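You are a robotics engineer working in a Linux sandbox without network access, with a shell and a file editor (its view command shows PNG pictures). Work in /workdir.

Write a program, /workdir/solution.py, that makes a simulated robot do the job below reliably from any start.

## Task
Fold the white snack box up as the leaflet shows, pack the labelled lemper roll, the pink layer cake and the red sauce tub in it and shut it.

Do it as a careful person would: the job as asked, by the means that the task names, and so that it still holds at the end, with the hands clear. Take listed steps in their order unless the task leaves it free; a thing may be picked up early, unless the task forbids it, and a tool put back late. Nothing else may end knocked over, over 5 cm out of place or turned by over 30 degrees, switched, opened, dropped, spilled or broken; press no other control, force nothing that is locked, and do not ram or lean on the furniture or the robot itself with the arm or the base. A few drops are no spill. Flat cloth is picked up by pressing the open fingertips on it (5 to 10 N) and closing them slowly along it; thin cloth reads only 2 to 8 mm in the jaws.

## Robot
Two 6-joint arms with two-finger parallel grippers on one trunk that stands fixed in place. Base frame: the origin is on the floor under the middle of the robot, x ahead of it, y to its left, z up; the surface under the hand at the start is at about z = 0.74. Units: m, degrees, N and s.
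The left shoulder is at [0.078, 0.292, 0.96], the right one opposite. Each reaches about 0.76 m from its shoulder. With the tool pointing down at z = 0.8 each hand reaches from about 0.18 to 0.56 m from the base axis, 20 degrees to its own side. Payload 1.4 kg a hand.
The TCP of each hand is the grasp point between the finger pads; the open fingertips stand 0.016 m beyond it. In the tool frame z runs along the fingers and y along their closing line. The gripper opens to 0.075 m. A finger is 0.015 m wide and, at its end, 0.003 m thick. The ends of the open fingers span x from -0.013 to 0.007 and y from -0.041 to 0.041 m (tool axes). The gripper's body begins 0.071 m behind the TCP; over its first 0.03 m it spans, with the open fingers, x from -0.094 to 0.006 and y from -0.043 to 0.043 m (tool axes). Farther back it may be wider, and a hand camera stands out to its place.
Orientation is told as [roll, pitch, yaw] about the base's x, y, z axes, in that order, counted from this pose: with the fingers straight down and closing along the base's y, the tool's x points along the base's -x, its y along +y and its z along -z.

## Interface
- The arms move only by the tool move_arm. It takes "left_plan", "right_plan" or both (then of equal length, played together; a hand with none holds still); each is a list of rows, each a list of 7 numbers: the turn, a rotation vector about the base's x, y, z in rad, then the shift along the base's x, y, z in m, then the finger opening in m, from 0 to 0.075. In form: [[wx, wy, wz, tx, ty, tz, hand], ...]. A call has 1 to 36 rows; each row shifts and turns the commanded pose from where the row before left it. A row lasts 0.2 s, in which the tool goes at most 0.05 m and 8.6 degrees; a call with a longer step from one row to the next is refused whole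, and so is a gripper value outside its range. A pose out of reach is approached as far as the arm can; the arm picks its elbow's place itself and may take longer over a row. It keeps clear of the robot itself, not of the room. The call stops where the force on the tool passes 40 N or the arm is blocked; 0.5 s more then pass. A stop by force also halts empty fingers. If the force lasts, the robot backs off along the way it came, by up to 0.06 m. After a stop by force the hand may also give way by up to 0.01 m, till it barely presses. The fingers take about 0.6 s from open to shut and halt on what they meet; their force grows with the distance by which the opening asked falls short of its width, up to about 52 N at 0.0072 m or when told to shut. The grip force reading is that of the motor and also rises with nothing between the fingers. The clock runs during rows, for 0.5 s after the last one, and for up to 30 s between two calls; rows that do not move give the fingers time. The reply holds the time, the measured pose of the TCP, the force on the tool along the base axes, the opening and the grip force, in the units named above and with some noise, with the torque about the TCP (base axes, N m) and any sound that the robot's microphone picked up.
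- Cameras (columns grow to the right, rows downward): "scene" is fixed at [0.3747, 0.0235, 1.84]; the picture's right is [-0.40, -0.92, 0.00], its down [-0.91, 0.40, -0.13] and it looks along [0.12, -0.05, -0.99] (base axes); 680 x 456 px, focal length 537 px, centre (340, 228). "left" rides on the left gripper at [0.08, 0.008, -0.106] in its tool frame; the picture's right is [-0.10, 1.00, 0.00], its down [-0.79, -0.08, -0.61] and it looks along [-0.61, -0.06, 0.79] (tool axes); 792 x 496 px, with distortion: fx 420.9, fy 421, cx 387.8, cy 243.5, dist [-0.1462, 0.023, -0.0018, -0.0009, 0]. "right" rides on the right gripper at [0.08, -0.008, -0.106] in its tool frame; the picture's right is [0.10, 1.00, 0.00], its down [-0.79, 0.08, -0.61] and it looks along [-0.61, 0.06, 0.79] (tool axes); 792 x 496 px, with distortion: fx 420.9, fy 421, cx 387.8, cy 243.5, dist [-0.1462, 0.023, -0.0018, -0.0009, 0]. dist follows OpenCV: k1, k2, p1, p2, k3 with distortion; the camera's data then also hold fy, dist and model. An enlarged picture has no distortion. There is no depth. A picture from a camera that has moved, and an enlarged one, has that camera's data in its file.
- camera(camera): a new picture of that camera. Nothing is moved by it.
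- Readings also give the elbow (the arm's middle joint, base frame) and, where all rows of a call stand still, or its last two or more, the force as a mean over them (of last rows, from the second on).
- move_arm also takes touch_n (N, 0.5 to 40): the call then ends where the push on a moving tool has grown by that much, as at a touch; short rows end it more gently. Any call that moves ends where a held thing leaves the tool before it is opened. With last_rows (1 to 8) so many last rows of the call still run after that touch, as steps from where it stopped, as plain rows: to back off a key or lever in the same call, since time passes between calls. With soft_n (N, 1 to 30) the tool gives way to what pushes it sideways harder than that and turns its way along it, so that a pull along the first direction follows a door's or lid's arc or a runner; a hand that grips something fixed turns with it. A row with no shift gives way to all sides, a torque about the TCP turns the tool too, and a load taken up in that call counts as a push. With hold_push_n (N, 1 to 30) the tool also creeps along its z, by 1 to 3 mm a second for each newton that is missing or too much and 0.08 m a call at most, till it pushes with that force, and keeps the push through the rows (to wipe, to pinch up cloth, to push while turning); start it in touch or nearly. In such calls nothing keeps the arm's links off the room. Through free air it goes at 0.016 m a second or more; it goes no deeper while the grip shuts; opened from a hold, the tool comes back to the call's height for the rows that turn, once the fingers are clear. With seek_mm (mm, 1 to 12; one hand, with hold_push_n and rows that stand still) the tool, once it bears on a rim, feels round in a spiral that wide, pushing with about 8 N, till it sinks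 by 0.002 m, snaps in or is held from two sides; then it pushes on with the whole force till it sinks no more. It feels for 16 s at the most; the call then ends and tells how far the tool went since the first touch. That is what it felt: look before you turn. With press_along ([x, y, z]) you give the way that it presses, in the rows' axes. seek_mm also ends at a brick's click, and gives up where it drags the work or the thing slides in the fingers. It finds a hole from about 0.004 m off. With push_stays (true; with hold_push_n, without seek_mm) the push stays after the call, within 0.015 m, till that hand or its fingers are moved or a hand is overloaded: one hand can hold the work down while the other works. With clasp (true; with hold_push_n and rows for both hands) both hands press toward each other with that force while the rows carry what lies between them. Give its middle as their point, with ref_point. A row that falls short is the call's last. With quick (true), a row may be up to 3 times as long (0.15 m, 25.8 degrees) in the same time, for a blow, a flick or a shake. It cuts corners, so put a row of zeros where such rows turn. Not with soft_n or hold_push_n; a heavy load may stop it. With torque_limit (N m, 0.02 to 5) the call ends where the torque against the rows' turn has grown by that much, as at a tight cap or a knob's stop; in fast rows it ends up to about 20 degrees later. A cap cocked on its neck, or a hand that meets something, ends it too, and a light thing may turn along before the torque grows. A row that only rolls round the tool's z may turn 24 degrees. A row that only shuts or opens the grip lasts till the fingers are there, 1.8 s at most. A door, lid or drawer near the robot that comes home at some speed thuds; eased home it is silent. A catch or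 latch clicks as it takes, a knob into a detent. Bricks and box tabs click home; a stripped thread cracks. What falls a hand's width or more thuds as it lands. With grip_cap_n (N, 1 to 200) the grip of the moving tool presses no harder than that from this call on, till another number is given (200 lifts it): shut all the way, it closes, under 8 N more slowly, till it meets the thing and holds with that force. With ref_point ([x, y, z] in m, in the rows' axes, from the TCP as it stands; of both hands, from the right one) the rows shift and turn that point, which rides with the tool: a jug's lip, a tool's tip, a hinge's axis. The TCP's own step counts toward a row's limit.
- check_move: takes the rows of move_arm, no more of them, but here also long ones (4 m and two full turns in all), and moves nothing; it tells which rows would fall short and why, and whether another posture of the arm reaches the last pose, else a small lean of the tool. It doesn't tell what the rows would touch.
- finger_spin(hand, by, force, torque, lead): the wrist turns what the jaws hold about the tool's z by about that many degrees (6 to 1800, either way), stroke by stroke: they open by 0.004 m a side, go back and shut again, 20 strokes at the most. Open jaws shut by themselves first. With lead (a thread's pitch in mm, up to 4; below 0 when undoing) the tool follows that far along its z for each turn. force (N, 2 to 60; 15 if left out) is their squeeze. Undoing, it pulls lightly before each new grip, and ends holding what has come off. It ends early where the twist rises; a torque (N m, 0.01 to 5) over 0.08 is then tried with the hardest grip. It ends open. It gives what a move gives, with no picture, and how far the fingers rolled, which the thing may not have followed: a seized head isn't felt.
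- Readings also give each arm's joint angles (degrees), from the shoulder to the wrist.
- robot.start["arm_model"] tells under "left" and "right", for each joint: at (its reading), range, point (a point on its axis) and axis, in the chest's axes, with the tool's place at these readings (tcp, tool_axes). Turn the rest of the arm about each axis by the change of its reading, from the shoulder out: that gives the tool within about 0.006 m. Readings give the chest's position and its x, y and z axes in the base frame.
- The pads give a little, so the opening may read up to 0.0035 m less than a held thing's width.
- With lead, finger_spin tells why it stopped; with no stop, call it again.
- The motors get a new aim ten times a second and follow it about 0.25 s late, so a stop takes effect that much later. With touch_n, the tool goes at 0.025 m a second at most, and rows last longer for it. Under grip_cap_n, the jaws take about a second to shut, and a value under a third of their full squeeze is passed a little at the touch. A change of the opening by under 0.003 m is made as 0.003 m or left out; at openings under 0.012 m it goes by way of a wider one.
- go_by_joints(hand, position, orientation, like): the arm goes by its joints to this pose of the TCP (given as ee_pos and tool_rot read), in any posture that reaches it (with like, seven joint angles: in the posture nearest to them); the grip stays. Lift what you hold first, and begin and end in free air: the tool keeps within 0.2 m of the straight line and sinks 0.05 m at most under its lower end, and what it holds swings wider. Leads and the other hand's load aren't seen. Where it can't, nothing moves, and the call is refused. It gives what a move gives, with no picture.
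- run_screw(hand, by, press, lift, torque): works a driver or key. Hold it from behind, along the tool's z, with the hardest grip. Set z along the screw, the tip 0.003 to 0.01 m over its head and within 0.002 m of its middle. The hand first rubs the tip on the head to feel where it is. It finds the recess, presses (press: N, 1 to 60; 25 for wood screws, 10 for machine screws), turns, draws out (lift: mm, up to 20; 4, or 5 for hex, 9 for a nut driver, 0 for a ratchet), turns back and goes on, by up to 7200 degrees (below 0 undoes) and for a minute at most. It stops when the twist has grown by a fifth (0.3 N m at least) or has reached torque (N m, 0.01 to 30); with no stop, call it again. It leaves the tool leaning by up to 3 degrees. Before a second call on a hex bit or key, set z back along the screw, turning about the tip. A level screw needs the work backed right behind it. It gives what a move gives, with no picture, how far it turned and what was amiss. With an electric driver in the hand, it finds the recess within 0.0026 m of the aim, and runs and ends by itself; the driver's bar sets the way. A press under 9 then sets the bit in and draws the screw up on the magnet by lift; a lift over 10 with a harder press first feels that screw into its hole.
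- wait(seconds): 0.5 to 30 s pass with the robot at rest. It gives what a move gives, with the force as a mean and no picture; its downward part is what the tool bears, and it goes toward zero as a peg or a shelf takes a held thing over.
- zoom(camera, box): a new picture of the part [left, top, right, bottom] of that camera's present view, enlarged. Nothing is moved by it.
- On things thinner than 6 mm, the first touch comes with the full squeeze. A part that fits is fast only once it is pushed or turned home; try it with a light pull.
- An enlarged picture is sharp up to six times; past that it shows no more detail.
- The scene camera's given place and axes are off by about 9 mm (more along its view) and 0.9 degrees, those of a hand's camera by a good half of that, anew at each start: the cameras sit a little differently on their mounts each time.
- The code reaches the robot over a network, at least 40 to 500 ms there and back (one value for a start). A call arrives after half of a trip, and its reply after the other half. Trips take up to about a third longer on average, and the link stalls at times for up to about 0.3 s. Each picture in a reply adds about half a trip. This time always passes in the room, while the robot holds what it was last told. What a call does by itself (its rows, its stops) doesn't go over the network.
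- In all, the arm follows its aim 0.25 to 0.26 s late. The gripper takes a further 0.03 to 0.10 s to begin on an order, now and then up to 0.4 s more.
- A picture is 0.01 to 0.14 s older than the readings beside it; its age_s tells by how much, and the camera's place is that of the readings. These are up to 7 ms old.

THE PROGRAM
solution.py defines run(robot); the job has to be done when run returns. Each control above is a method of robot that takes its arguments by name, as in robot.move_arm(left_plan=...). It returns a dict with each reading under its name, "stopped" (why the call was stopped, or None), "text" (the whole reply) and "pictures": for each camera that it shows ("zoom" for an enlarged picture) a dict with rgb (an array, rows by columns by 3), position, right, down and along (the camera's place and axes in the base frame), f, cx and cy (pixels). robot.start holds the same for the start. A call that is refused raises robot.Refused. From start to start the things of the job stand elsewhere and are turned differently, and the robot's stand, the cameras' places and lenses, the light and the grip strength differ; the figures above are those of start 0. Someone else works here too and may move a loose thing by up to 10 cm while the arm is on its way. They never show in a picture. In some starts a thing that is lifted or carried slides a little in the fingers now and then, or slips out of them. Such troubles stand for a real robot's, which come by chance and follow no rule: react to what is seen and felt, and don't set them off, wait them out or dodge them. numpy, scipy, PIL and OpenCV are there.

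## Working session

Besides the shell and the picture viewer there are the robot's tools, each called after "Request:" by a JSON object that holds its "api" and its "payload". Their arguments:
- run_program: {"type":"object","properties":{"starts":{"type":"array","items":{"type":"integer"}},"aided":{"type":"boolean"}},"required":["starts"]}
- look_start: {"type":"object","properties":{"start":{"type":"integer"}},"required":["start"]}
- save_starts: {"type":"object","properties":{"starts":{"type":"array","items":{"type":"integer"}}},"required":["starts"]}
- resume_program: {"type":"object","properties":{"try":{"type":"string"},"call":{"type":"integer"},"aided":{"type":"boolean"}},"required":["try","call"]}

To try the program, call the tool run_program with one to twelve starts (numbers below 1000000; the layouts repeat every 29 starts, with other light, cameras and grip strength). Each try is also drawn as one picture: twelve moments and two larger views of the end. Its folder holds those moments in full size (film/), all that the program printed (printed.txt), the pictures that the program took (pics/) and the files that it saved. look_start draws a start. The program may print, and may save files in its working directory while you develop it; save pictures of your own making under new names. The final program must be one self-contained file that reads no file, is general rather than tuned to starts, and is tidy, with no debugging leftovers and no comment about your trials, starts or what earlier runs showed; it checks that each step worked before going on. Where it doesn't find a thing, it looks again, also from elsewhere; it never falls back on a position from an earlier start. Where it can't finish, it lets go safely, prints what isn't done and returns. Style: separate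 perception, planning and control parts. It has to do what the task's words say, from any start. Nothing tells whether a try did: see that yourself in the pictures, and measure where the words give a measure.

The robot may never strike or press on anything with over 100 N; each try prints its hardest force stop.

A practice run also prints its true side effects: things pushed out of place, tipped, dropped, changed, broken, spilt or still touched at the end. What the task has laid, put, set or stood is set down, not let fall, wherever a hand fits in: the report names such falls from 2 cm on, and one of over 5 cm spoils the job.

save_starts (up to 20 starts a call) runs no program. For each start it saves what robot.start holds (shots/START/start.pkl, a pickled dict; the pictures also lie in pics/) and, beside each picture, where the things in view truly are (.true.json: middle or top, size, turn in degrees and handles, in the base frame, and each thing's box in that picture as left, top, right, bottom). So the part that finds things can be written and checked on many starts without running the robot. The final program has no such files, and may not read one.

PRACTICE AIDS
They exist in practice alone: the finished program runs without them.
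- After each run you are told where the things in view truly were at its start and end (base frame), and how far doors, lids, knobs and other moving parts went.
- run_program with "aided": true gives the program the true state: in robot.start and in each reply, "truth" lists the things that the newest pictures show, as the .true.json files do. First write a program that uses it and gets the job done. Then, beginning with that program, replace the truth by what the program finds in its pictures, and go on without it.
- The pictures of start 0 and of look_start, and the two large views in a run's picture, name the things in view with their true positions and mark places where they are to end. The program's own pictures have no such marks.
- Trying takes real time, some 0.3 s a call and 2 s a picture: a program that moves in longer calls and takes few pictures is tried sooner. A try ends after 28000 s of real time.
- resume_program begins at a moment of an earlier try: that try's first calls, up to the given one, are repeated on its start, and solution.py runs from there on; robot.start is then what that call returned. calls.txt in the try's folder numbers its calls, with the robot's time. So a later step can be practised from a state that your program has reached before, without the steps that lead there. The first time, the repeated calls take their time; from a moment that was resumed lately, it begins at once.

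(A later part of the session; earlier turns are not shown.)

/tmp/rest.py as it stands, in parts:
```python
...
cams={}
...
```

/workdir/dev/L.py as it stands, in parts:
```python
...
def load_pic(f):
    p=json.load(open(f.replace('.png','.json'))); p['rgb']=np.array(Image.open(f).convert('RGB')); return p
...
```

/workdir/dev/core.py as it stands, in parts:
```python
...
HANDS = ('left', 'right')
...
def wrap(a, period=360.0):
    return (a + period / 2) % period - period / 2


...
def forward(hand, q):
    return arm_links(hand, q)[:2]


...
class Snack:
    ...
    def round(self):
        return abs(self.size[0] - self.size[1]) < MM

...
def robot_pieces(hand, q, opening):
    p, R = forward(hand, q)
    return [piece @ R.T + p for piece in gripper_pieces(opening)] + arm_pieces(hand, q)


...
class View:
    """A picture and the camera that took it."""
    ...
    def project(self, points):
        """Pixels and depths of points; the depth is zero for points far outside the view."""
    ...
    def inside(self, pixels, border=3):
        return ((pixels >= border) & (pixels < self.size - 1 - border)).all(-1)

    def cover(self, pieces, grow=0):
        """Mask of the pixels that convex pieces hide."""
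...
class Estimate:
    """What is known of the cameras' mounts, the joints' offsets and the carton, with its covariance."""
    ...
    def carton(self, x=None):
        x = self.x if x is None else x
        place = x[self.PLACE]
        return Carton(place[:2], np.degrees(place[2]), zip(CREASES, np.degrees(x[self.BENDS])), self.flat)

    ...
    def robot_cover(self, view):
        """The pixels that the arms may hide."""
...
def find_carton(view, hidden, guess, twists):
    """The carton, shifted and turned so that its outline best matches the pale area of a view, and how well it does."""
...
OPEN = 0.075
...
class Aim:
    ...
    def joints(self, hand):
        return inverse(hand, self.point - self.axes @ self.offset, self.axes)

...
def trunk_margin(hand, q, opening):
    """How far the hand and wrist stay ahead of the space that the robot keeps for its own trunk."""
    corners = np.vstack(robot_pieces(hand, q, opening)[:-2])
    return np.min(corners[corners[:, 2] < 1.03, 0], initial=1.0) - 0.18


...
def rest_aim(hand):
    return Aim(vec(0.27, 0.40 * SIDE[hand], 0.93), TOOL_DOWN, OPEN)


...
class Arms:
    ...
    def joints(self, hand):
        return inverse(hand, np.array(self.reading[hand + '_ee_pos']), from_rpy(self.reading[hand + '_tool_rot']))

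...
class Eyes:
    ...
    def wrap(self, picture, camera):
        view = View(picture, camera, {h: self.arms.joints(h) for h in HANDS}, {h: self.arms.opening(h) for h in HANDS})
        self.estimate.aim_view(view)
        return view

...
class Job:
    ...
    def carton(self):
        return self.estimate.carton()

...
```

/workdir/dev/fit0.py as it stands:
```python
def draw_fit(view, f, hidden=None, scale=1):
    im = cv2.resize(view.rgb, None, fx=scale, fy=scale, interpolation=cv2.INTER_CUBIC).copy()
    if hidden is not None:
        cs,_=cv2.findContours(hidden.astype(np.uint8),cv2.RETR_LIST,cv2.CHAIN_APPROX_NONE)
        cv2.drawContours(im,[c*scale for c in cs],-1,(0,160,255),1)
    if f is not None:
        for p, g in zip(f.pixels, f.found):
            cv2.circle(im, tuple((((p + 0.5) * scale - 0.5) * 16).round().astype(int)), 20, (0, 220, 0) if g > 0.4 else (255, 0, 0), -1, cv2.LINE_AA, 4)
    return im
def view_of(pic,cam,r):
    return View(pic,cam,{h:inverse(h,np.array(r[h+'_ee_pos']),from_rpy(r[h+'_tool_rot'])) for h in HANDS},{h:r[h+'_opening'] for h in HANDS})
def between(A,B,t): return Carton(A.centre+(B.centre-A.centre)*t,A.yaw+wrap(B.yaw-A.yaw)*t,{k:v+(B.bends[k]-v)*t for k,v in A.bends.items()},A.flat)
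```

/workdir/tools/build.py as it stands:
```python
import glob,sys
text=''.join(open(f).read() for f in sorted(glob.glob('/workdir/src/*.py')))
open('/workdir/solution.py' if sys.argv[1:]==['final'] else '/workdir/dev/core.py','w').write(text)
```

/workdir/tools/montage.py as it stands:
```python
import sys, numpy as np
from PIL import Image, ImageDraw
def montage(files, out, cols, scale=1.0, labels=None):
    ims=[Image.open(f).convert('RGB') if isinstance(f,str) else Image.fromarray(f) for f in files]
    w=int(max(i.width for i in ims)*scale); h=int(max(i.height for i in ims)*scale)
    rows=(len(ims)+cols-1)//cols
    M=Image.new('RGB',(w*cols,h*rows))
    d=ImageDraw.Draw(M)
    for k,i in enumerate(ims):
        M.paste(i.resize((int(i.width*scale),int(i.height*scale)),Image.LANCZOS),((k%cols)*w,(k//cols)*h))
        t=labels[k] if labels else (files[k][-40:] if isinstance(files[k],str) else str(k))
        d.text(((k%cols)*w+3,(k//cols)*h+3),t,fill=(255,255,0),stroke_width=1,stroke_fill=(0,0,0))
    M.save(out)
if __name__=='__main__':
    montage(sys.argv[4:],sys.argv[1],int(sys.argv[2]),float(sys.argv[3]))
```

```bash
cd /workdir; cut -c1-260 runs/103_start115/log.txt | grep -v NOTE | head -120; ls -d runs/*_start20 runs/*_start37 runs/*_start42
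```

```text
== 0 find the box and the snacks
[1s 0.82 w78][2s 0.85 w178][3l 0.86 w223][4l 0.81 w339][5l 0.86 w173][6r 0.86 w249][7r 0.81 w300][8r 0.86 w171]#25 snacks [0.75, 0.85, 0.97] roll at [538 311] err(-2,5,-2) z0 tilt0 cake at [326 187] err(1,-1,1) z0 tilt0  tub at [ 518 -384] err(5,5,0) z0 tilt0 
MARK 0 call 25 t=41
side 1
== 1 lay the blank out
[9s 0.82 w79][10s 0.85 w173]#32 snacks [0.75] roll at [538 311] err(-2,5,-1) z0 tilt0 open [75.0, 75.0]
#34 seen 0.73 open [75.0, 75.0]
#36 seen 0.74 roll at [538 311] err(1,4,1) z0 tilt0 open [75.0, 75.0]
#39 gripped roll at [538 311] err(0,5,1) z0 tilt0 open [54.6, 75.0]
#40 has force 1.5 share 0.39 open [54.6, 75.0]
#42 has force 1.2 share 0.39 roll at [574 326] err(-36,-10,-80) z2 tilt1 open [54.6, 75.0]
#43 set down roll at [574 326] err(-36,-10,-80) z0 tilt0 open [54.6, 75.0]
#51 snacks [0.73] roll at [574 327] err(-4,5,-2) z0 tilt0 open [74.7, 75.0]
[11s 0.82 w81][12s 0.86 w177]#54 snacks [0.86] cake at [326 187] err(2,0,-0) z0 tilt0 open [74.7, 75.0]
#56 seen 0.92 open [74.7, 75.0]
#58 seen 0.77 cake at [326 187] err(2,3,1) z0 tilt0 open [74.7, 75.0]
#61 gripped cake at [327 186] err(1,3,1) z0 tilt0 open [55.2, 75.0]
#62 has force 1.9 share 0.35 open [55.2, 75.0]
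#64 has force 2.3 share 0.60 cake at [366 282] err(-38,-93,28) z0 tilt1 open [55.2, 75.0]
#65 set down open [55.2, 75.0]
#73 snacks [0.53] cake at [366 282] err(-1,5,1) z0 tilt0 open [75.0, 75.0]
[13s 0.82 w81][14s 0.85 w179]#76 snacks [0.95]  tub at [ 518 -384] err(4,5,0) z0 tilt0 open [75.0, 75.0]
#79 seen 0.84 open [75.0, 75.0]
#81 seen 0.81  tub at [ 518 -384] err(6,5,0) z0 tilt0 open [75.0, 75.0]
#83 gripped  tub at [ 517 -384] err(6,6,0) z0 tilt0 open [75.0, 45.6]
#84 has force 4.1 share 0.49 open [75.0, 45.6]
#86 has force 4.4 share 0.49  tub at [ 520 -422] err(3,44,0) z4 tilt1 open [75.0, 45.6]
#87 set down  tub at [ 518 -422] err(5,44,0) z0 tilt1 open [75.0, 45.9]
#90 snacks [0.95]  tub at [ 518 -422] err(4,5,0) z0 tilt0 open [75.0, 74.7]
[15l 0.86 w240][16l 0.81 w336][17l 0.86 w175][18l 0.86 w221][19l 0.84 w320][20r 0.86 w258][21r 0.81 w301][22r 0.86 w170][23r 0.86 w148][24r 0.84 w308][25s 0.86 w179]#113 looked box d(2,4,-0) | 
MARK 1 call 113 t=211
== 2 raise the front and back walls
[26s 0.86 w179]#114 looked box d(2,4,-0) | 
[27s 0.86 w366][28l 0.85 w126]#120 edge l(36,-125,0)F(-0,5,-2)o30 r(28,88,7)F(-0,-1,-22)o75 box d(2,3,-0) | 
#122 raised l(35,-25,166)F(0,5,-5)o30 r(28,88,7)F(-0,-3,-22)o75 box d(1,33,-0) tilt59 | front=8.7 back=58.8 o+=2.1
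[29l 0.58 w173]#125 tilt 21.359234089803483 l(-16,-118,101)F(-0,0,-1)o50 r(29,89,7)F(-0,-1,-22)o75 box d(1,8,-0) tilt21 | front=0.8 back=21.0
#129 pinched l(-39,-38,90)F(1,-0,1)o2 box d(1,19,-0) tilt41 | front=4.8 back=39.8 o+=0.9 o-=1.0
#131 overfolded l(50,33,84)F(-3,-0,-9)o2 box d(54,-40,-31) tilt150 | front=-3.8 back=138.8 lid=10.9 flap=1.0 be-=-2.9 o-=-1.8
#134 front bent l(-39,-70,14)F(0,-1,-2)o2 box d(18,-28,-19) tilt1 | front=117.1 back=67.1 lid=0.3 o+=0.0 be-=1.3 o-=0.9
#135 turned l(54,-117,16)F(1,0,0)o2 box d(15,-50,63) tilt1 | front=75.0
[30s 0.81 w50]#138 looked box d(2,1,-1) | front=68.7
MARK 2 call 138 t=311
== 3 fold a back ear in
[31s 0.80 w50]#139 looked box d(2,1,-1) | 
[32s 0.78 w50]#140 looked box d(2,1,-1) | 
[33s 0.81 w287][34s 0.84 w162]#146 looked r(62,-62,15)F(-0,-0,-9)o2 box d(3,-1,-1) | front=88.3 o-=0.2
#149 back ear l(-91,6,79)F(-2,-2,2)o0 r(63,-61,15)F(-0,-0,-9)o2 box d(3,-1,-0) | back=58.8 be-=89.8 w-=1.3
#150 measured be- None true be-=89.8 l(-91,6,79)F(-2,-2,2)o0 r(63,-61,15)F(-0,-0,-9)o2 box d(3,-1,-0) | 
MARK 3 call 150 t=341
== 4 fold a front ear in
[35s 0.83 w172]#151 looked l(-91,7,79)F(-2,-2,2)o0 r(63,-61,15)F(-0,-0,-9)o2 box d(3,-1,-1) | 
#154 front ear l(-104,-49,94)F(-1,-1,2)o0 r(63,-61,15)F(-0,-0,-9)o2 box d(3,-2,-1) | fe-=91.9
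[36l 0.74 w332]#155 measured fe- 92.3 true fe-=91.9 l(-104,-49,94)F(-1,-1,2)o0 r(63,-61,15)F(-0,-0,-9)o2 box d(3,-1,-1) | 
MARK 4 call 155 t=356
== 5 fold a back ear in
[37s 0.83 w175]#160 looked l(-52,-62,35)F(0,-0,-8)o2 r(96,-69,76)F(0,-0,2)o20 box d(3,-1,-1) | 
#163 back ear l(-52,-62,35)F(0,-0,-8)o2 r(91,6,80)F(1,-1,1)o0 box d(3,-1,-1) | front=87.5 back=57.6? be+=87.5
[38s 0.82 w205]#164 measured be+ 70.3 true be+=87.5 l(-52,-62,35)F(0,-0,-8)o2 r(91,6,80)F(1,-1,1)o0 box d(3,-1,-1) | 
MARK 5 call 164 t=386
== 6 fold a front ear in
[39s 0.83 w204]#165 looked l(-51,-62,35)F(0,-0,-8)o2 r(91,6,80)F(1,-1,1)o0 box d(4,-1,-1) | 
      est/true be+ 71/88
#168 front ear l(-51,-62,35)F(-0,-0,-8)o2 r(104,-49,98)F(-0,-0,-0)o0 box d(4,-1,-1) | back=59.2 fe+=91.4
[40r 0.72 w346]#169 measured fe+ 92.3 true fe+=91.4 l(-51,-63,35)F(-0,-0,-8)o2 r(104,-48,98)F(-0,-0,-0)o0 box d(4,-2,-1) | 
MARK 6 call 169 t=401
== 7 set the back wall upright
[41s 0.77 w217]#170 looked l(-51,-63,35)F(-0,-0,-8)o2 r(104,-48,98)F(-0,-0,-0)o0 box d(4,-2,-1) | 
      est/true be+ 72/88
MARK 7 call 173 t=413
== 8 roll the first side wall in
[42s 0.61 w159]#174 looked l(-51,-63,35)F(-0,-0,-8)o2 r(171,128,104)F(-0,0,-0)o0 box d(4,-2,-1) | back=80.6 w+=1.5
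      est/true be+ 72/88
#176 tilted l(-59,-64,44)F(-0,-0,1)o2 r(253,4,19)F(1,-0,1)o0 box d(3,-2,-1) tilt8 | front=85.9 back=79.8 o-=6.8
#179 laid over lag 0 l(-53,-63,34)F(1,0,-9)o2 r(41,2,73)F(0,0,-3)o72 box d(1,-1,-1) | front=87.7 be+=90.2 o+=85.9 r+=76.5 i+=18.4 o-=0.7
#180 tucked l(-53,-62,34)F(1,-0,-9)o2 r(85,34,23)F(0,1,-0)o20 box d(-1,1,1) | back=81.7 fe+=90.8 o+=89.5 r+=67.2 i+=100.6
#181 shut 25 l(-53,-62,34)F(1,-0,-9)o2 r(90,34,22)F(1,1,0)o9 box d(-1,1,1) | back=82.4 fe+=89.6 r+=68.4 i+=111.6
#184 press l(-53,-62,34)F(1,-0,-9)o2 r(92,-32,68)F(1,1,-27)o13 box d(-1,1,1) | back=83.8 be+=89.6 r+=81.7 i+=97.6
#186 press l(-53,-62,34)F(1,-0,-9)o2 r(91,-32,68)F(1,1,-27)o13 box d(-1,1,1) | back=87.5 r+=90.2 i+=89.7
#187 clicks 2 l(-53,-62,34)F(1,-0,-9)o2 r(92,-33,67)F(1,1,-9)o9 box d(-1,1,1) | 
MARK 8 call 187 t=451
== 9 roll the second side wall in
[43s 0.83 w161]#189 looked l(-86,-68,92)F(-1,-0,2)o20 r(96,-39,68)F(1,1,-9)o9 box d(4,-2,-0) | 
#191 tilted l(-258,6,23)F(2,1,-1)o0 r(108,-37,67)F(0,1,-0)o9 box d(9,3,-1) tilt7 | 
#194 laid over lag -3 l(-44,1,70)F(-0,-0,-3)o72 r(103,-36,67)F(-1,0,-9)o9 box d(17,5,-2) | o+=90.3 o-=81.3 r-=89.8 i-=11.4
#195 tucked l(-76,34,23)F(-2,-0,2)o24 r(103,-36,67)F(-1,0,-8)o9 box d(16,5,-3) | fe-=89.5 o-=89.1 r-=90.9 i-=73.0
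#196 shut 25 l(-82,34,24)F(-2,0,1)o9 r(103,-36,67)F(-1,0,-8)o9 box d(16,6,-3) | o-=89.9 r-=70.8 i-=109.3
#199 press l(-87,-33,67)F(-2,1,-25)o13 r(103,-36,67)F(-1,0,-8)o9 box d(16,5,-3) | back=88.6 r-=89.2 i-=91.2
#201 press l(-86,-33,67)F(-2,1,-25)o13 r(103,-36,67)F(-1,0,-8)o9 box d(16,5,-3) | r-=90.0 i-=89.4
#202 clicks 2 l(-86,-34,67)F(-3,1,-7)o9 r(103,-36,67)F(-1,0,-8)o9 box d(16,5,-3) | 
MARK 9 call 202 t=493
== 10 let the box go
MARK 10 call 206 t=508
== 11 pack the lemper roll
[44s 0.78 w67]#207 looked box d(4,-3,-1) | front=89.1? o+=89.6 r+=89.4 r-=88.7 i-=90.7
#212 snacks [0.72] roll at [574 327] err(-6,7,-2) z0 tilt0 open [75.0, 75.0]
#214 seen 0.65 open [75.0, 75.0]
#216 seen 0.70 roll at [574 327] err(-2,4,0) z0 tilt0 open [75.0, 75.0]
#219 gripped roll at [576 326] err(-2,4,1) z0 tilt0 open [53.6, 75.0]
#220 has force 2.2 share 0.57 open [53.6, 75.0]
#222 has force 2.0 share 0.59 roll at [408 161] err(166,169,-3) z94 tilt1 open [53.6, 75.0]
[45s 0.81 w66]#225 has force 1.8 share 0.50 roll at [444  20] err(130,310,-3) z97 tilt0 open [53.6, 75.0]
[46s 0.79 w65]#228 has force 3.0 share 0.00 roll at [463  18] err(111,312,-3) z3 tilt0 open [53.9, 75.0]
#229 set down open [53.6, 75.0]
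[47s 0.81 w65]#233 looked box d(3,-3,-1) | back=89.2?
#239 snacks [0.59] roll at [463  18] err(-9,-3,7) z3 tilt0 open [74.7, 75.0]
MARK 11 call 239 t=554
== 12 pack the layer cake
[48s 0.81 w65]#240 looked box d(3,-3,-1) | 
#245 snacks [0.61] cake at [366 282] err(-3,6,-0) z0 tilt0 open [74.7, 75.0]
#247 seen 0.87 open [74.7, 75.0]
#249 seen 0.85 cake at [366 282] err(-2,3,-0) z0 tilt0 open [74.7, 75.0]
#252 gripped open [55.2, 75.0]
#253 has force 1.9 share 0.66 open [55.2, 75.0]
#255 has force 2.0 share 0.66 open [55.2, 75.0]
#256 set down open [55.2, 75.0]
#264 snacks [0.57] cake at [366 282] err(-3,5,1) z0 tilt0 open [75.0, 75.0]
#266 seen 0.84 open [75.0, 75.0]
#268 seen 0.82 cake at [366 282] err(-2,3,-1) z0 tilt0 open [75.0, 75.0]
#271 gripped cake at [367 282] err(-3,3,1) z0 tilt0 open [55.2, 75.0]
#272 has force 2.3 share 0.59 cake at [368 282] err(-4,3,1) z0 tilt0 open [55.2, 75.0]
runs/013_start20
runs/014_start20
runs/015_start20
runs/016_start20
runs/017_start20
runs/018_start20
runs/024_start20
runs/069_start20
runs/076_start42
runs/077_start37
runs/079_start37
```

```bash
cd /workdir; cat > /tmp/rest2.py <<'E'
exec(open('/tmp/rest.py').read().split('C=[')[0])
V={n:View(load_pic(cams[n].replace('.json','.png')),'scene',{},{}) for n in (20,37,42,97,115)}
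def hid(v,q,pts):
    m=v.cover(robot_pieces('right',q,OPEN),5); px=v.project(pts)[0]; ins=v.inside(px)
    return m[tuple(px[ins].round().astype(int).T[::-1])].sum()/len(pts)
print('rest',np.degrees(rest_aim('right').joints('right')))
out=[]
for q in product((-45,-20,0,25,50),(-45,-30,-15,0,15),(50,70,90,110),(-30,0,30,60)):
    q=np.radians([*q,90,0]); P=np.vstack(robot_pieces('right',q,OPEN))
    if trunk_margin('right',q,OPEN)<0.02 or np.vstack(robot_pieces('right',q,OPEN)[:8])[:,2].min()<0.9: continue
    h=[hid(v,q,area) for v in V.values()]
    out.append((max(h),np.degrees(q[:4]).round(),np.round(h,2),P.min(0).round(2),P.max(0).round(2),forward('right',q)[0].round(2)))
out.sort(key=lambda r:r[0])
for r in out[:25]: print(*r[1:])
E
python3 /tmp/rest2.py
```

```text
rest [-21.582   0.542 111.88   67.578  90.    -21.582]
[-45. -45.  50. -30.] [0. 0. 0. 0. 0.] [-0.2  -0.35  0.93] [ 0.12 -0.04  1.65] [-0.13 -0.11  1.63]
[-45. -45.  50.   0.] [0. 0. 0. 0. 0.] [-0.17 -0.35  0.93] [ 0.12 -0.06  1.65] [-0.04 -0.2   1.63]
[-45. -45.  50.  30.] [0. 0. 0. 0. 0.] [-0.14 -0.35  0.93] [ 0.12 -0.1   1.58] [ 0.04 -0.28  1.57]
[-45. -45.  50.  60.] [0. 0. 0. 0. 0.] [-0.13 -0.36  0.93] [ 0.12 -0.11  1.53] [ 0.08 -0.32  1.46]
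[-45. -45.  70. -30.] [0. 0. 0. 0. 0.] [-0.12 -0.35  0.93] [ 0.12 -0.12  1.65] [-0.01 -0.23  1.64]
[-45. -45.  70.   0.] [0. 0. 0. 0. 0.] [-0.11 -0.37  0.93] [ 0.13 -0.13  1.61] [ 0.08 -0.32  1.59]
[-45. -45.  70.  30.] [0. 0. 0. 0. 0.] [-0.11 -0.41  0.93] [ 0.17 -0.13  1.54] [ 0.13 -0.37  1.5 ]
[-45. -45.  70.  60.] [0. 0. 0. 0. 0.] [-0.11 -0.43  0.93] [ 0.19 -0.13  1.5 ] [ 0.15 -0.39  1.37]
[-45. -45.  90. -30.] [0. 0. 0. 0. 0.] [-0.1  -0.42  0.93] [ 0.18 -0.14  1.6 ] [ 0.11 -0.35  1.58]
[-45. -45.  90.   0.] [0. 0. 0. 0. 0.] [-0.1  -0.46  0.93] [ 0.22 -0.14  1.52] [ 0.18 -0.42  1.5 ]
[-45. -45. 110. -30.] [0. 0. 0. 0. 0.] [-0.1  -0.48  0.93] [ 0.24 -0.14  1.49] [ 0.2  -0.44  1.48]
[-45. -30.  50. -30.] [0. 0. 0. 0. 0.] [-0.1  -0.36  0.94] [ 0.12 -0.14  1.7 ] [ 0.   -0.24  1.68]
[-45. -30.  50.   0.] [0. 0. 0. 0. 0.] [-0.07 -0.39  0.94] [ 0.15 -0.17  1.67] [ 0.09 -0.33  1.65]
[-45. -30.  50.  30.] [0. 0. 0. 0. 0.] [-0.07 -0.43  0.94] [ 0.19 -0.17  1.59] [ 0.15 -0.39  1.56]
[-45. -30.  50.  60.] [0. 0. 0. 0. 0.] [-0.07 -0.45  0.94] [ 0.21 -0.17  1.55] [ 0.17 -0.41  1.44]
[-45. -30.  70. -30.] [0. 0. 0. 0. 0.] [-0.06 -0.44  0.94] [ 0.2  -0.18  1.66] [ 0.12 -0.36  1.64]
[-45. -30.  70.   0.] [0. 0. 0. 0. 0.] [-0.06 -0.47  0.94] [ 0.23 -0.18  1.59] [ 0.19 -0.43  1.57]
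[-45. -30.  70.  30.] [0. 0. 0. 0. 0.] [-0.06 -0.51  0.94] [ 0.27 -0.18  1.54] [ 0.23 -0.47  1.46]
[-45. -30.  90. -30.] [0. 0. 0. 0. 0.] [-0.06 -0.51  0.94] [ 0.27 -0.18  1.57] [ 0.22 -0.46  1.55]
[-45. -15.  50. -30.] [0. 0. 0. 0. 0.] [-0.02 -0.46  0.95] [ 0.22 -0.22  1.7 ] [ 0.14 -0.38  1.69]
[-45. -15.  50.   0.] [0. 0. 0. 0. 0.] [-0.02 -0.49  0.95] [ 0.25 -0.22  1.64] [ 0.21 -0.45  1.62]
[-45. -15.  50.  30.] [0. 0. 0. 0. 0.] [-0.02 -0.54  0.95] [ 0.3  -0.22  1.59] [ 0.26 -0.5   1.51]
[-45. -15.  50.  60.] [0. 0. 0. 0. 0.] [-0.02 -0.54  0.95] [ 0.3  -0.22  1.54] [ 0.26 -0.5   1.39]
[-45. -15.  70. -30.] [0. 0. 0. 0. 0.] [-0.02 -0.54  0.95] [ 0.3  -0.22  1.62] [ 0.24 -0.48  1.6 ]
[-20. -45.  50. -30.] [0. 0. 0. 0. 0.] [-0.26 -0.35  0.93] [ 0.11 -0.14  1.65] [-0.19 -0.21  1.63]
```

```bash
cd /workdir; cat > /tmp/rest3.py <<'E'
exec(open('/tmp/rest2.py').read().split("print('rest'")[0])
out=[]
for q in product((-20,0,15),(-40,-30,-20),(90,100,110,125),(0,20,40,60)):
    q=np.radians([*q,90,0]); P=np.vstack(robot_pieces('right',q,OPEN))
    h=[hid(v,q,area) for v in V.values()]
    if max(h)<0.15: out.append((P[:,2].max(),np.degrees(q[:4]).round(),np.round(h,2),P.min(0).round(2),P.max(0).round(2),forward('right',q)[0].round(2),round(trunk_margin('right',q,OPEN),2)))
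out.sort(key=lambda r:r[0])
for r in out[:14]: print(*r[1:])
E
python3 /tmp/rest3.py; rm -f view/a.png; python3 tools/montage.py view/a.png 3 0.7 runs/103_start115/pics/002_scene.png runs/079_start37/pics/000_scene.png runs/076_start42/pics/000_scene.png runs/069_start20/pics/000_scene.png runs/103_start97/film/*0.png 2>&1 | tail -1; ls runs/103_start97/film
```

```text
[ 15. -40. 125.  20.] [0.08 0.09 0.13 0.15 0.05] [-0.12 -0.39  0.93] [ 0.39 -0.18  1.33] [ 0.36 -0.22  1.14] 0.82
[ 15. -40. 125.   0.] [0.06 0.01 0.05 0.08 0.  ] [-0.12 -0.39  0.93] [ 0.41 -0.17  1.35] [ 0.38 -0.21  1.22] 0.82
[ 15. -40. 110.  60.] [0.07 0.06 0.09 0.08 0.  ] [-0.12 -0.39  0.93] [ 0.29 -0.19  1.35] [ 0.27 -0.24  1.11] 0.82
[ 15. -20. 100.  60.] [0.1  0.03 0.11 0.15 0.  ] [-0.05 -0.37  0.94] [ 0.37 -0.17  1.35] [ 0.33 -0.23  1.1 ] 0.82
[ 15. -30. 110.  40.] [0.06 0.04 0.1  0.12 0.  ] [-0.09 -0.38  0.94] [ 0.38 -0.17  1.36] [ 0.35 -0.22  1.13] 0.82
[ 15. -20. 110.   0.] [0.03 0.   0.02 0.06 0.  ] [-0.05 -0.37  0.94] [ 0.49 -0.15  1.37] [ 0.46 -0.19  1.22] 0.82
[ 15. -20. 100.  40.] [0.04 0.   0.04 0.1  0.  ] [-0.05 -0.37  0.94] [ 0.42 -0.16  1.37] [ 0.39 -0.21  1.15] 0.82
[ 15. -30. 100.  60.] [0.05 0.01 0.06 0.1  0.  ] [-0.09 -0.38  0.94] [ 0.33 -0.18  1.38] [ 0.3  -0.23  1.14] 0.82
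[ 15. -30. 110.  20.] [0.04 0.   0.03 0.06 0.  ] [-0.09 -0.38  0.94] [ 0.42 -0.17  1.38] [ 0.4  -0.21  1.2 ] 0.82
[ 15. -40. 110.  40.] [0.   0.02 0.06 0.05 0.  ] [-0.12 -0.39  0.93] [ 0.35 -0.19  1.38] [ 0.32 -0.23  1.18] 0.82
[ 15. -20.  90.  60.] [0.   0.   0.01 0.04 0.  ] [-0.05 -0.37  0.94] [ 0.37 -0.17  1.4 ] [ 0.34 -0.22  1.16] 0.82
[ 15. -20. 100.  20.] [0.01 0.   0.01 0.04 0.  ] [-0.05 -0.37  0.94] [ 0.46 -0.16  1.4 ] [ 0.44 -0.2   1.22] 0.82
[  0. -40. 110.  20.] [0.02 0.01 0.04 0.04 0.  ] [-0.13 -0.36  0.93] [ 0.38 -0.24  1.4 ] [ 0.36 -0.3   1.26] 0.82
[ 15. -40. 110.  20.] [0.   0.   0.01 0.01 0.  ] [-0.12 -0.39  0.93] [ 0.37 -0.18  1.4 ] [ 0.35 -0.22  1.26] 0.82
FileNotFoundError: [Errno 2] No such file or directory: 'runs/079_start37/pics/000_scene.png'
00_0s.png
01_3s.png
02_3s.png
03_10s.png
04_16s.png
05_23s.png
06_23s.png
07_30s.png
08_31s.png
09_31s.png
10_31s.png
11_31s.png
```

View /workdir/view/a.png

```text
The path /workdir/view/a.png does not exist. Please provide a valid path.
```

```bash
cd /workdir; cat > /tmp/amb.py <<'E'
import sys; sys.path.insert(0,'/workdir/dev')
from L import *
import re,os
J={h:rest_aim(h).joints(h) for h in HANDS}; O={h:OPEN for h in HANDS}
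fs={}
for f in sorted(glob.glob('/workdir/runs/*/pics/002_scene.png')):
    if int(f.split('/')[-3][:3])>=80: fs[int(re.search(r'start(\d+)',f).group(1))]=f
def test(f,cam):
    E=Estimate(); v=View(load_pic(f),cam,J,O); hid=E.robot_cover(v)
    s=np.array([find_carton(v,hid,E.carton(),[t])[1] for t in range(0,360,6)]); i=s.argmax(); far=abs(wrap(np.arange(60)*6-i*6))>60
    return '%d: %.2f/%.2f'%(i*6,s[i],s[far].max())
for n,f in list(fs.items())[:40]: print(n,test(f,'scene'),end=' | ')
print(); print('97 left',test('/workdir/runs/103_start97/pics/003_left.png','left'),test('/workdir/runs/103_start97/pics/025_left.png','left'),test('/workdir/runs/103_start97/pics/026_right.png','right'), test('/workdir/runs/103_start97/pics/002_scene.png','scene'))
E
python3 /tmp/amb.py; grep -h -m1 -A1 "== 0" runs/10[0-3]_*/log.txt | grep -o "^\(\[[^]]*\]\)*" | grep . | tail -30
```

```text
58 174: 0.62/0.39 | 59 342: 0.73/0.42 | 60 252: 0.80/0.42 | 61 246: 0.72/0.39 | 62 210: 0.73/0.40 | 66 270: 0.77/0.46 | 78 246: 0.82/0.43 | 81 270: 0.85/0.49 | 82 288: 0.75/0.48 | 85 228: 0.85/0.47 | 124 270: 0.65/0.36 | 153 270: 0.75/0.39 | 95 270: 0.63/0.36 | 107 246: 0.83/0.50 | 110 270: 0.82/0.43 | 111 288: 0.85/0.50 | 182 270: 0.82/0.51 | 63 348: 0.76/0.39 | 64 24: 0.57/0.37 | 65 252: 0.90/0.51 | 67 270: 0.73/0.51 | 90 246: 0.71/0.38 | 91 210: 0.75/0.40 | 119 246: 0.70/0.40 | 140 288: 0.82/0.48 | 68 120: 0.67/0.39 | 69 264: 0.68/0.39 | 70 312: 0.87/0.45 | 71 180: 0.65/0.44 | 72 210: 0.69/0.43 | 73 288: 0.88/0.52 | 74 36: 0.56/0.37 | 75 132: 0.67/0.41 | 76 354: 0.71/0.37 | 92 348: 0.73/0.39 | 0 174: 0.74/0.40 | 1 342: 0.77/0.42 | 19 216: 0.75/0.41 | 2 252: 0.73/0.39 | 21 348: 0.77/0.38 | 
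97 left 306: 0.28/0.24 132: 0.33/0.28 126: 0.28/0.27 126: 0.23/0.22
[1s 0.81 w139][2s 0.85 w338][3l 0.86 w267][4l 0.74 w249][5l 0.86 w229][6r 0.86 w265][7r 0.80 w280][8r 0.86 w235]
[1s 0.79 w127][2s 0.86 w332][3l 0.86 w280][4l 0.75 w265][5l 0.86 w213][6r 0.85 w294][7r 0.79 w282][8r 0.85 w240]
[1s 0.83 w168][2s 0.86 w387][3l 0.86 w274][4l 0.76 w260][5l 0.86 w219][6r 0.86 w339][7r 0.80 w291][8r 0.86 w251]
[1s 0.77 w116][2s 0.84 w292][3l 0.86 w276][4l 0.74 w256][5l 0.86 w210][6r 0.86 w291][7r 0.80 w282][8r 0.86 w243]
[1s 0.81 w139][2s 0.85 w337][3l 0.86 w264][4l 0.74 w248][5l 0.86 w229][6r 0.86 w265][7r 0.80 w280][8r 0.86 w236]
[1s 0.79 w127][2s 0.86 w332][3l 0.86 w279][4l 0.75 w266][5l 0.86 w213][6r 0.85 w294][7r 0.79 w282][8r 0.85 w241]
[1s 0.83 w168][2s 0.86 w387][3l 0.86 w274][4l 0.76 w260][5l 0.86 w220][6r 0.86 w336][7r 0.80 w291][8r 0.86 w250]
[1s 0.77 w116][2s 0.85 w292][3l 0.86 w275][4l 0.74 w254][5l 0.86 w210][6r 0.86 w293][7r 0.80 w282][8r 0.86 w245]
[1s 0.81 w139][2s 0.85 w338][3l 0.86 w268][4l 0.74 w248][5l 0.86 w226][6r 0.86 w264][7r 0.80 w279][8r 0.86 w237]
[1s 0.79 w127][2s 0.86 w332][3l 0.86 w281][4l 0.75 w265][5l 0.86 w213][6r 0.85 w293][7r 0.79 w282][8r 0.85 w242]
[1s 0.83 w168][2s 0.86 w387][3l 0.86 w279][4l 0.75 w258][5l 0.86 w220][6r 0.86 w339][7r 0.80 w293][8r 0.86 w248]
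[1s 0.77 w116][2s 0.84 w291][3l 0.86 w274][4l 0.74 w256][5l 0.86 w210][6r 0.86 w287][7r 0.80 w281][8r 0.86 w243]
[1s 0.78 w138][2s 0.86 w325][3l 0.85 w153][4l 0.86 w210][5l 0.86 w169][6r 0.85 w251][7r 0.83 w259][8r 0.84 w256]
[1s 0.82 w145][2s 0.86 w368][3l 0.80 w263][4l 0.86 w161][5l 0.85 w269][6r 0.86 w304][7r 0.83 w239][8r 0.86 w216]
[1s 0.84 w182][2s 0.87 w401][3l 0.86 w321][4l 0.86 w265][5l 0.85 w252][6r 0.86 w274][7r 0.86 w258][8r 0.85 w244]
[1s 0.85 w206][2s 0.87 w377][3l 0.86 w296][4l 0.86 w191][5l 0.86 w272][6r 0.86 w275][7r 0.86 w241][8r 0.86 w281]
[1s 0.82 w78][2s 0.85 w178][3l 0.86 w223][4l 0.81 w339][5l 0.86 w173][6r 0.86 w249][7r 0.81 w300][8r 0.86 w171]
[1s 0.84 w144][2s 0.87 w357][3l 0.86 w303][4l 0.83 w306][5l 0.86 w205][6r 0.86 w260][7r 0.85 w350][8r 0.86 w167]
[1s 0.84 w196][2s 0.85 w389][3l 0.86 w299][4l 0.81 w235][5l 0.86 w192][6r 0.85 w264][7r 0.85 w183][8r 0.86 w212]
[1s 0.84 w169][2s 0.87 w376][3l 0.86 w327][4l 0.85 w231][5l 0.86 w192][6r 0.86 w351][7r 0.79 w271][8r 0.86 w238]
[1s 0.84 w201][2s 0.85 w368][3l 0.86 w328][4l 0.86 w233][5l 0.86 w198][6r 0.86 w288][7r 0.86 w253][8r 0.85 w244]
[1s 0.82 w156][2s 0.86 w357][3l 0.86 w351][4l 0.86 w287][5l 0.86 w301][6r 0.86 w285][7r 0.86 w258][8r 0.85 w287]
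[1l 0.82 w159][2s 0.07 w254 REJECTED][3l 0.68 w237][4l 0.66 w268][5l 0.73 w250][6r 0.63 w320][7r 0.62 w296][8r 0.57 w295]
[1s 0.82 w192][2s 0.86 w376][3l 0.84 w225][4l 0.84 w229][5l 0.86 w242][6r 0.85 w297][7r 0.85 w257][8r 0.83 w260]
```

```bash
cd /workdir; sed -n '/^== 2/,$p' runs/103_start113/log.txt | cut -c1-280 | head -50; grep -n "" runs/103_start113/calls.txt | sed -n 200,225p | cut -c1-200
```

```text
== 2 raise the front and back walls
[55s 0.83 w363]#198 looked box d(-5,8,-2) | 
[56s 0.82 w305][57l 0.85 w137]#204 edge l(36,-127,-1)F(0,5,-2)o29 r(27,87,6)F(-0,-1,-21)o75 box d(-5,7,-2) | 
  NOTE 206 stopped (right hand): the force on the tool passed its limit at 40 N (the readings are from after the stop); the commanded pose is now the measured one
#206 raised l(37,-33,167)F(-0,6,-6)o29 r(24,81,13)F(-0,-3,-23)o75 box d(-5,9,-2) tilt16 | front=0.8 back=18.8 o+=0.9
[58l 0.74 w168]#209 tilt 19.37712894822995 l(-14,-138,112)F(-10,17,-14)o50 r(23,89,11)F(-0,-2,-23)o75 box d(-5,11,-2) tilt19 | 
  NOTE 213 right hand out of reach, approached as far as the arm can: row 11 (row 11: joint 4 at its end (1 is at the shoulder); short by 0.007 m and 2.0 degrees)
!! play:1730 < swing:1701 < travel:1908 < retire:1914 < raise_walls:2249
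#213 setback: a pose was out of reach l(-37,-57,106)F(-8,15,-12)o3 box d(-4,22,-1) tilt40 | front=6.6 back=39.7 o-=0.8
  NOTE 216 right hand out of reach, approached as far as the arm can: row 1 (row 1: joint 4 at its end (1 is at the shoulder); short by 0.017 m and 2.0 degrees)
  NOTE 217 right hand out of reach, approached as far as the arm can: row 4 (row 4: joint 4 at its end (1 is at the shoulder); short by 0.019 m and 0.0 degrees)
Trying again, for a pose was out of reach.
[59s 0.83 w356]#220 looked box d(-4,14,-2) tilt25 | front=1.3 back=24.2
[60s 0.83 w304][61l 0.85 w166]#226 edge l(33,-104,99)F(-0,6,-8)o32 r(27,88,6)F(-0,-1,-21)o75 box d(-5,13,-1) tilt24 | 
#228 raised l(35,-27,166)F(0,5,-6)o32 r(26,88,6)F(-0,-3,-22)o75 box d(-5,13,-1) tilt24 | 
[62l 0.65 w168]#231 tilt 24.33545039622505 l(-15,-139,110)F(-10,18,-15)o50 r(27,88,6)F(-0,-1,-22)o75 box d(-5,13,-2) tilt24 | 
#235 pinched l(-35,-58,103)F(-8,15,-12)o3 box d(-5,22,-2) tilt39 | front=8.1 back=38.2
#237 overfolded l(40,-1,55)F(-0,2,-3)o3 box d(80,14,-37) tilt16 | front=125.7 back=24.4
#239 front bent l(-65,-82,29)F(-1,-0,-7)o3 box d(-22,-42,-25) | front=119.5 back=22.9 o+=0.0 o-=0.2
#240 turned l(13,-134,36)F(-4,2,-12)o3 box d(-34,-57,57) | front=74.7 back=20.6
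[63s 0.52 w381]#243 looked box d(5,9,-2) tilt6 | front=71.0
      est/true front 77/71
MARK 2 call 243 t=494
== 3 fold a back ear in
[64s 0.49 w340]#244 looked box d(5,9,-2) tilt6 | 
      est/true front 77/71
[65s 0.45 w308]#245 looked box d(5,9,-2) tilt6 | 
      est/true front 77/71
[66s 0.42 w276 REJECTED]!! confirm_box:1997 < take:1931 < take_box:2274 < hold_box:2295 < fold_ear:2316 < <lambda>:2476
#247 setback: the box is not where it was r(92,-76,77)F(-1,1,-3)o30 box d(5,9,-2) tilt6 | lid=-1.5
Trying again, for the box is not where it was.
[67s 0.45 w308]#250 looked box d(5,9,-2) tilt6 | 
      est/true front 77/71
[68s 0.45 w308]#251 looked box d(5,9,-2) tilt6 | 
      est/true front 77/71
[69s 0.42 w275][70s 0.51 w367]#257 looked r(64,-62,7)F(1,-0,-6)o2 box d(8,5,-2) | front=89.5
      est/true back 60/21
#260 back ear l(-113,1,88)F(18,17,-21)o0 r(64,-61,8)F(0,-0,-6)o2 box d(7,4,-1) | be-=-0.7
[71s 0.67 w293]#261 measured be- 7.67 true be-=-0.7 l(-112,3,88)F(18,17,-21)o0 r(64,-61,8)F(0,-0,-6)o2 box d(7,5,-1) | 
!! check_bend:2004 < fold_ear:2328 < <lambda>:2476
#261 setback: a panel has sprung back to 8 degrees l(-112,3,88)F(18,17,-21)o0 r(64,-61,8)F(0,-0,-6)o2 box d(7,5,-1) | 
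Trying again, for a panel has sprung back to 8 degrees.
[72s 0.39 w389 REJECTED][73s 0.53 w170][74s 0.39 w387 REJECTED]#268 looked box d(8,6,-2) tilt12 | front=73.6
      est/true front 60/74, be- 8/-1
[75s 0.39 w387 REJECTED][76s 0.53 w171][77s 0.39 w388 REJECTED]#271 looked box d(8,6,-2) tilt12 | 
      est/true front 60/74, be- 8/-1
[78s 0.41 w355 REJECTED]!! confirm_box:1997 < take:1931 < take_box:2274 < hold_box:2295 < fold_ear:2316 < <lambda>:2476
#273 setback: the box is not where it was r(90,-89,69)F(-0,0,-1)o30 box d(8,6,-2) tilt12 | 
Trying again, for the box is not where it was.
[79s 0.39 w388 REJECTED][80s 0.53 w171][81s 0.39 w388 REJECTED]#278 looked box d(8,6,-2) tilt13 | 
200:200 359.1 s zoom
201:201 362.4 s move_arm
202:202 365.3 s move_arm
203:203 365.6 s camera
204:204 368.8 s move_arm
205:205 373.9 s move_arm
206:206 376.8 s wait
207:207 379.1 s move_arm
208:208 381.4 s move_arm
209:209 381.7 s camera
210:210 386.1 s move_arm
211:211 388.0 s move_arm
212:212 390.3 s move_arm
213:213 393.5 s move_arm
214:214 396.7 s move_arm
215:215 399.4 s move_arm
216:216 400.5 s move_arm
217:217 402.1 s move_arm
218:218 403.9 s move_arm
219:219 404.9 s go_by_joints
220:220 405.2 s zoom
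221:221 408.8 s move_arm
222:222 409.2 s zoom
223:223 412.5 s move_arm
224:224 415.4 s move_arm
225:225 415.8 s camera
```

```bash
cd /workdir; ls -d runs/10[1-4]_*; cut -c1-200 runs/104_start169/log.txt 2>/dev/null | head -60; cut -c1-200 runs/104_start169/printed.txt | head -50; cat solution.py
```

```text
runs/101_start124
runs/101_start153
runs/101_start66
runs/101_start95
runs/102_start124
runs/102_start153
runs/102_start66
runs/102_start95
runs/103_start104
runs/103_start105
runs/103_start113
runs/103_start114
runs/103_start115
runs/103_start121
runs/103_start148
runs/103_start169
runs/103_start89
runs/103_start94
runs/103_start97
runs/103_start98
runs/104_start105
runs/104_start113
runs/104_start114
runs/104_start148
runs/104_start169
runs/104_start98
== 0 find the box and the snacks
[1s 0.84 w169][2s 0.87 w376][3l 0.86 w326][4l 0.85 w230][5l 0.86 w195][6r 0.86 w352][7r 0.79 w273][8r 0.86 w238]#29 snacks [0.73, 0.8, 0.97] roll at [509 155] err(11,-23,-2) z0 tilt0 cake at [685  34]
MARK 0 call 29 t=35
side -1
== 1 lay the blank out
[9s 0.84 w172][10s 0.87 w377]#34 snacks [0.74] roll at [509 155] err(11,-22,0) z0 tilt0 open [75.0, 75.0]
> roll l [519. 135.] lean 15 tilt 0 nom 7.0 at 9.1 touch -2.4 -1.8 back 0.4 lag [-1.6 -0.3  2.3]
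  NOTE 43 stopped in row 6 (left hand): the held thing left the tool; the commanded pose is now the measured one
#45 has force 2.9 share 0.37 roll at [510 156] err(9,-21,-4) z0 tilt0 open [53.7, 75.0]
#47 has force 2.6 share 0.38 roll at [559 354] err(-40,-219,-12) z6 tilt1 open [53.7, 75.0]
#48 set down roll at [555 353] err(-36,-218,-10) z0 tilt0 open [53.7, 75.0]
#52 snacks [0.78] roll at [555 353] err(19,-25,-2) z0 tilt0 open [74.7, 75.0]
[11s 0.84 w172][12s 0.87 w377]#55 snacks [0.88] cake at [685  34] err(6,-28,-1) z0 tilt0 open [74.7, 75.0]
> cake l [691.   5.] lean 49 tilt 0 nom 5.9 at 0.9 touch -3.2 -5.4 back -5.7 lag [-1.7  3.8 -4.8]
#65 has force 0.1 share 0.17 cake at [685  34] err(6,-29,-2) z0 tilt0 open [53.7, 75.0]
#68 has force 0.0 share 0.00 open [53.7, 75.0]
#69 trouble open [53.7, 75.0]
#71 has force 0.1 share 0.00 open [53.7, 75.0]
!! check_grip:2076 < carry:2083 < move:2108 < move_aside:2136 < park:2129
#72 setback: the layer cake is not in the fingers r(98,-222,189)F(-0,0,1)o75 box d(-16,8,2) | 
Trying again, for the layer cake is not in the fingers.
[13s 0.84 w172][14s 0.87 w377]#77 snacks [0.89] cake at [685  34] err(6,-28,-1) z0 tilt0 open [74.7, 75.0]
> cake l [688.   9.] lean 49 tilt 0 nom 5.9 at 1.7 touch -1.4 -0.5 back 2.5 lag [-0.7  5.2 -3.9]
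#87 has force 0.0 share 0.31 cake at [688  35] err(0,-26,-0) z0 tilt0 open [53.7, 75.0]
#90 has force 0.0 share 0.00 open [53.7, 75.0]
#91 trouble open [53.7, 75.0]
#93 has force 0.1 share 0.00 open [53.7, 75.0]
!! check_grip:2076 < carry:2083 < move:2108 < move_aside:2136 < park:2129
#94 setback: the layer cake is not in the fingers r(98,-222,189)F(-0,0,1)o75 box d(-16,8,2) | 
Trying again, for the layer cake is not in the fingers.
[15s 0.84 w172][16s 0.87 w377]#99 snacks [0.88] cake at [688  35] err(6,-28,-2) z0 tilt0 open [74.7, 75.0]
> cake l [691.  11.] lean 49 tilt 0 nom 5.9 at 5.0 touch -0.3 0.3 back -1.4 lag [ 0.3  1.9 -0.8]
#109 has force 0.1 share 0.28 cake at [689  36] err(2,-25,-1) z0 tilt0 open [52.7, 75.0]
#112 has force 0.1 share 0.00 cake at [690  36] err(1,-25,-2) z0 tilt0 open [52.7, 75.0]
#113 trouble open [52.7, 75.0]
#115 has force 0.0 share 0.00 open [52.7, 75.0]
!! check_grip:2076 < carry:2083 < move:2108 < move_aside:2136 < park:2129
#116 setback: the layer cake is not in the fingers r(98,-222,189)F(-0,0,1)o75 box d(-16,8,2) | 
Trying again, for the layer cake is not in the fingers.
[17s 0.84 w172][18s 0.87 w377]#121 snacks [0.88] cake at [690  36] err(6,-28,-2) z0 tilt0 open [74.7, 75.0]
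> cake l [692.  10.] lean 49 tilt 0 nom 5.9 at 0.9 touch -0.7 -0.2 back 2.4 lag [-1.8  2.1 -4.7]
#131 has force 0.0 share 0.14 cake at [690  36] err(2,-26,-2) z0 tilt0 open [55.8, 75.0]
#134 has force 0.1 share 0.00 open [54.8, 75.0]
#135 trouble open [54.8, 75.0]
#137 has force 0.1 share 0.00 open [54.8, 75.0]
!! check_grip:2076 < carry:2083 < move:2108 < move_aside:2136 < park:2129
#138 setback: the layer cake is not in the fingers r(97,-222,189)F(-0,0,0)o75 box d(-16,8,2) | 
Trying again, for the layer cake is not in the fingers.
[19s 0.84 w172][20s 0.87 w377]#143 snacks [0.88] cake at [690  36] err(6,-28,-2) z0 tilt0 open [74.7, 75.0]
> cake l [693.  11.] lean 49 tilt 0 nom 5.9 at 2.6 touch 0.5 1.4 back -1.4 lag [-1.4  1.4 -3.1]
#153 has force 0.1 share 0.28 cake at [690  36] err(3,-25,-0) z0 tilt0 open [55.8, 75.0]
#156 has force 0.1 share 0.00 open [55.8, 75.0]
#157 trouble open [55.8, 75.0]
#159 has force 0.0 share 0.00 open [55.8, 75.0]
!! check_grip:2076 < carry:2083 < move:2108 < move_aside:2136 < park:2129
#160 setback: the layer cake is not in the fingers r(97,-222,189)F(-0,0,0)o75 box d(-16,8,2) | 
!! check_grip:2076 < carry:2083 < move:2108 < move_aside:2136 < park:2129 < persist:1891 < make_room:2144
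#162 setback: the layer cake is not in the fingers r(97,-222,189)F(-0,0,0)o75 box d(-16,8,2) | 
Trying again, for the layer cake is not in the fingers.
[21s 0.84 w172][22s 0.87 w377]#165 snacks [0.78] roll at [555 353] err(19,-24,-2) z0 tilt0 open [74.7, 75.0]
ok | setbacks 7 | lid=-0.0 flap=-0.0?
> roll l [519. 135.] lean 15 tilt 0 nom 7.0 at 9.1 touch -2.4 -1.8 back 0.4 lag [-1.6 -0.3  2.3]
> cake l [691.   5.] lean 49 tilt 0 nom 5.9 at 0.9 touch -3.2 -5.4 back -5.7 lag [-1.7  3.8 -4.8]
> cake l [688.   9.] lean 49 tilt 0 nom 5.9 at 1.7 touch -1.4 -0.5 back 2.5 lag [-0.7  5.2 -3.9]
> cake l [691.  11.] lean 49 tilt 0 nom 5.9 at 5.0 touch -0.3 0.3 back -1.4 lag [ 0.3  1.9 -0.8]
> cake l [692.  10.] lean 49 tilt 0 nom 5.9 at 0.9 touch -0.7 -0.2 back 2.4 lag [-1.8  2.1 -4.7]
> cake l [693.  11.] lean 49 tilt 0 nom 5.9 at 2.6 touch 0.5 1.4 back -1.4 lag [-1.4  1.4 -3.1]
> cake l [692.  12.] lean 49 tilt 0 nom 5.9 at 1.0 touch -1.9 0.4 back 2.6 lag [-2.1  3.4 -4.6]
> cake r [692.   9.] lean 49 tilt 0 nom 5.9 at 11.1 touch -4.5 -2.6 back 4.3 lag [ 4.3 -2.6  5.4]

import sys,os; sys.path.insert(0,'/workdir/dev')
from R import *
def low(A,h):
    a=A.actual(h); return ((np.vstack(gripper_pieces(A.opening(h))[:2])-a.offset)@a.axes.T+a.point)[:,2].min()*1e3-740
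def pick(s,snack,grip):
    hand,arms=grip.hand,s.arms
    s.travel(hand, grip.approach(snack)[0])
    for step in (1,2):
        seen, score = s.eyes.spot(s.eyes.view(hand), snack, in_place=True)
        if score<0.3 or np.linalg.norm(seen.foot-snack.foot)>0.03: raise Setback('moved')
        twist = 0 if snack.round else wrap(seen.yaw - snack.yaw, 180)
        snack = s.loose[snack.name] = snack.at(seen.foot, snack.yaw + twist)
        arms.follow({hand: [grip.approach(snack)[step]]})
    a=grip.approach(snack)[2]; z0=low(arms,hand); l0=arms.lag(hand)*1e3
    nom=((np.vstack(gripper_pieces(a.opening)[:2])-a.offset)@a.axes.T+a.point)[:,2].min()*1e3-740
    d=a.shifted(-nom*MM*Z); zs=[]
    for f in (2.5,5):
        arms.follow({hand:[d.but(force=-f*Z)]}); zs.append(low(arms,hand))
    arms.follow({hand:[a]}); 
    print('>',snack.name[-4:],hand[0],(snack.foot[:2]*1e3).round(),'lean',grip.lean,'tilt',grip.tilt,'nom %.1f at %.1f touch %.1f %.1f back %.1f'%(nom,z0,*zs,low(arms,hand)),'lag',l0)
    arms.follow({hand: [grip.shut(snack)] * 10}, grip_cap_n=snack.squeeze)
    s.check_grip(snack,grip)
    return snack
Job.pick=pick
Job.lay_out=Job.make_room
def run(robot):
    main(robot,1)
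    print(''.join(l[l.index('> '):] for l in open('log.txt') if '> ' in l and 'nom' in l))
```

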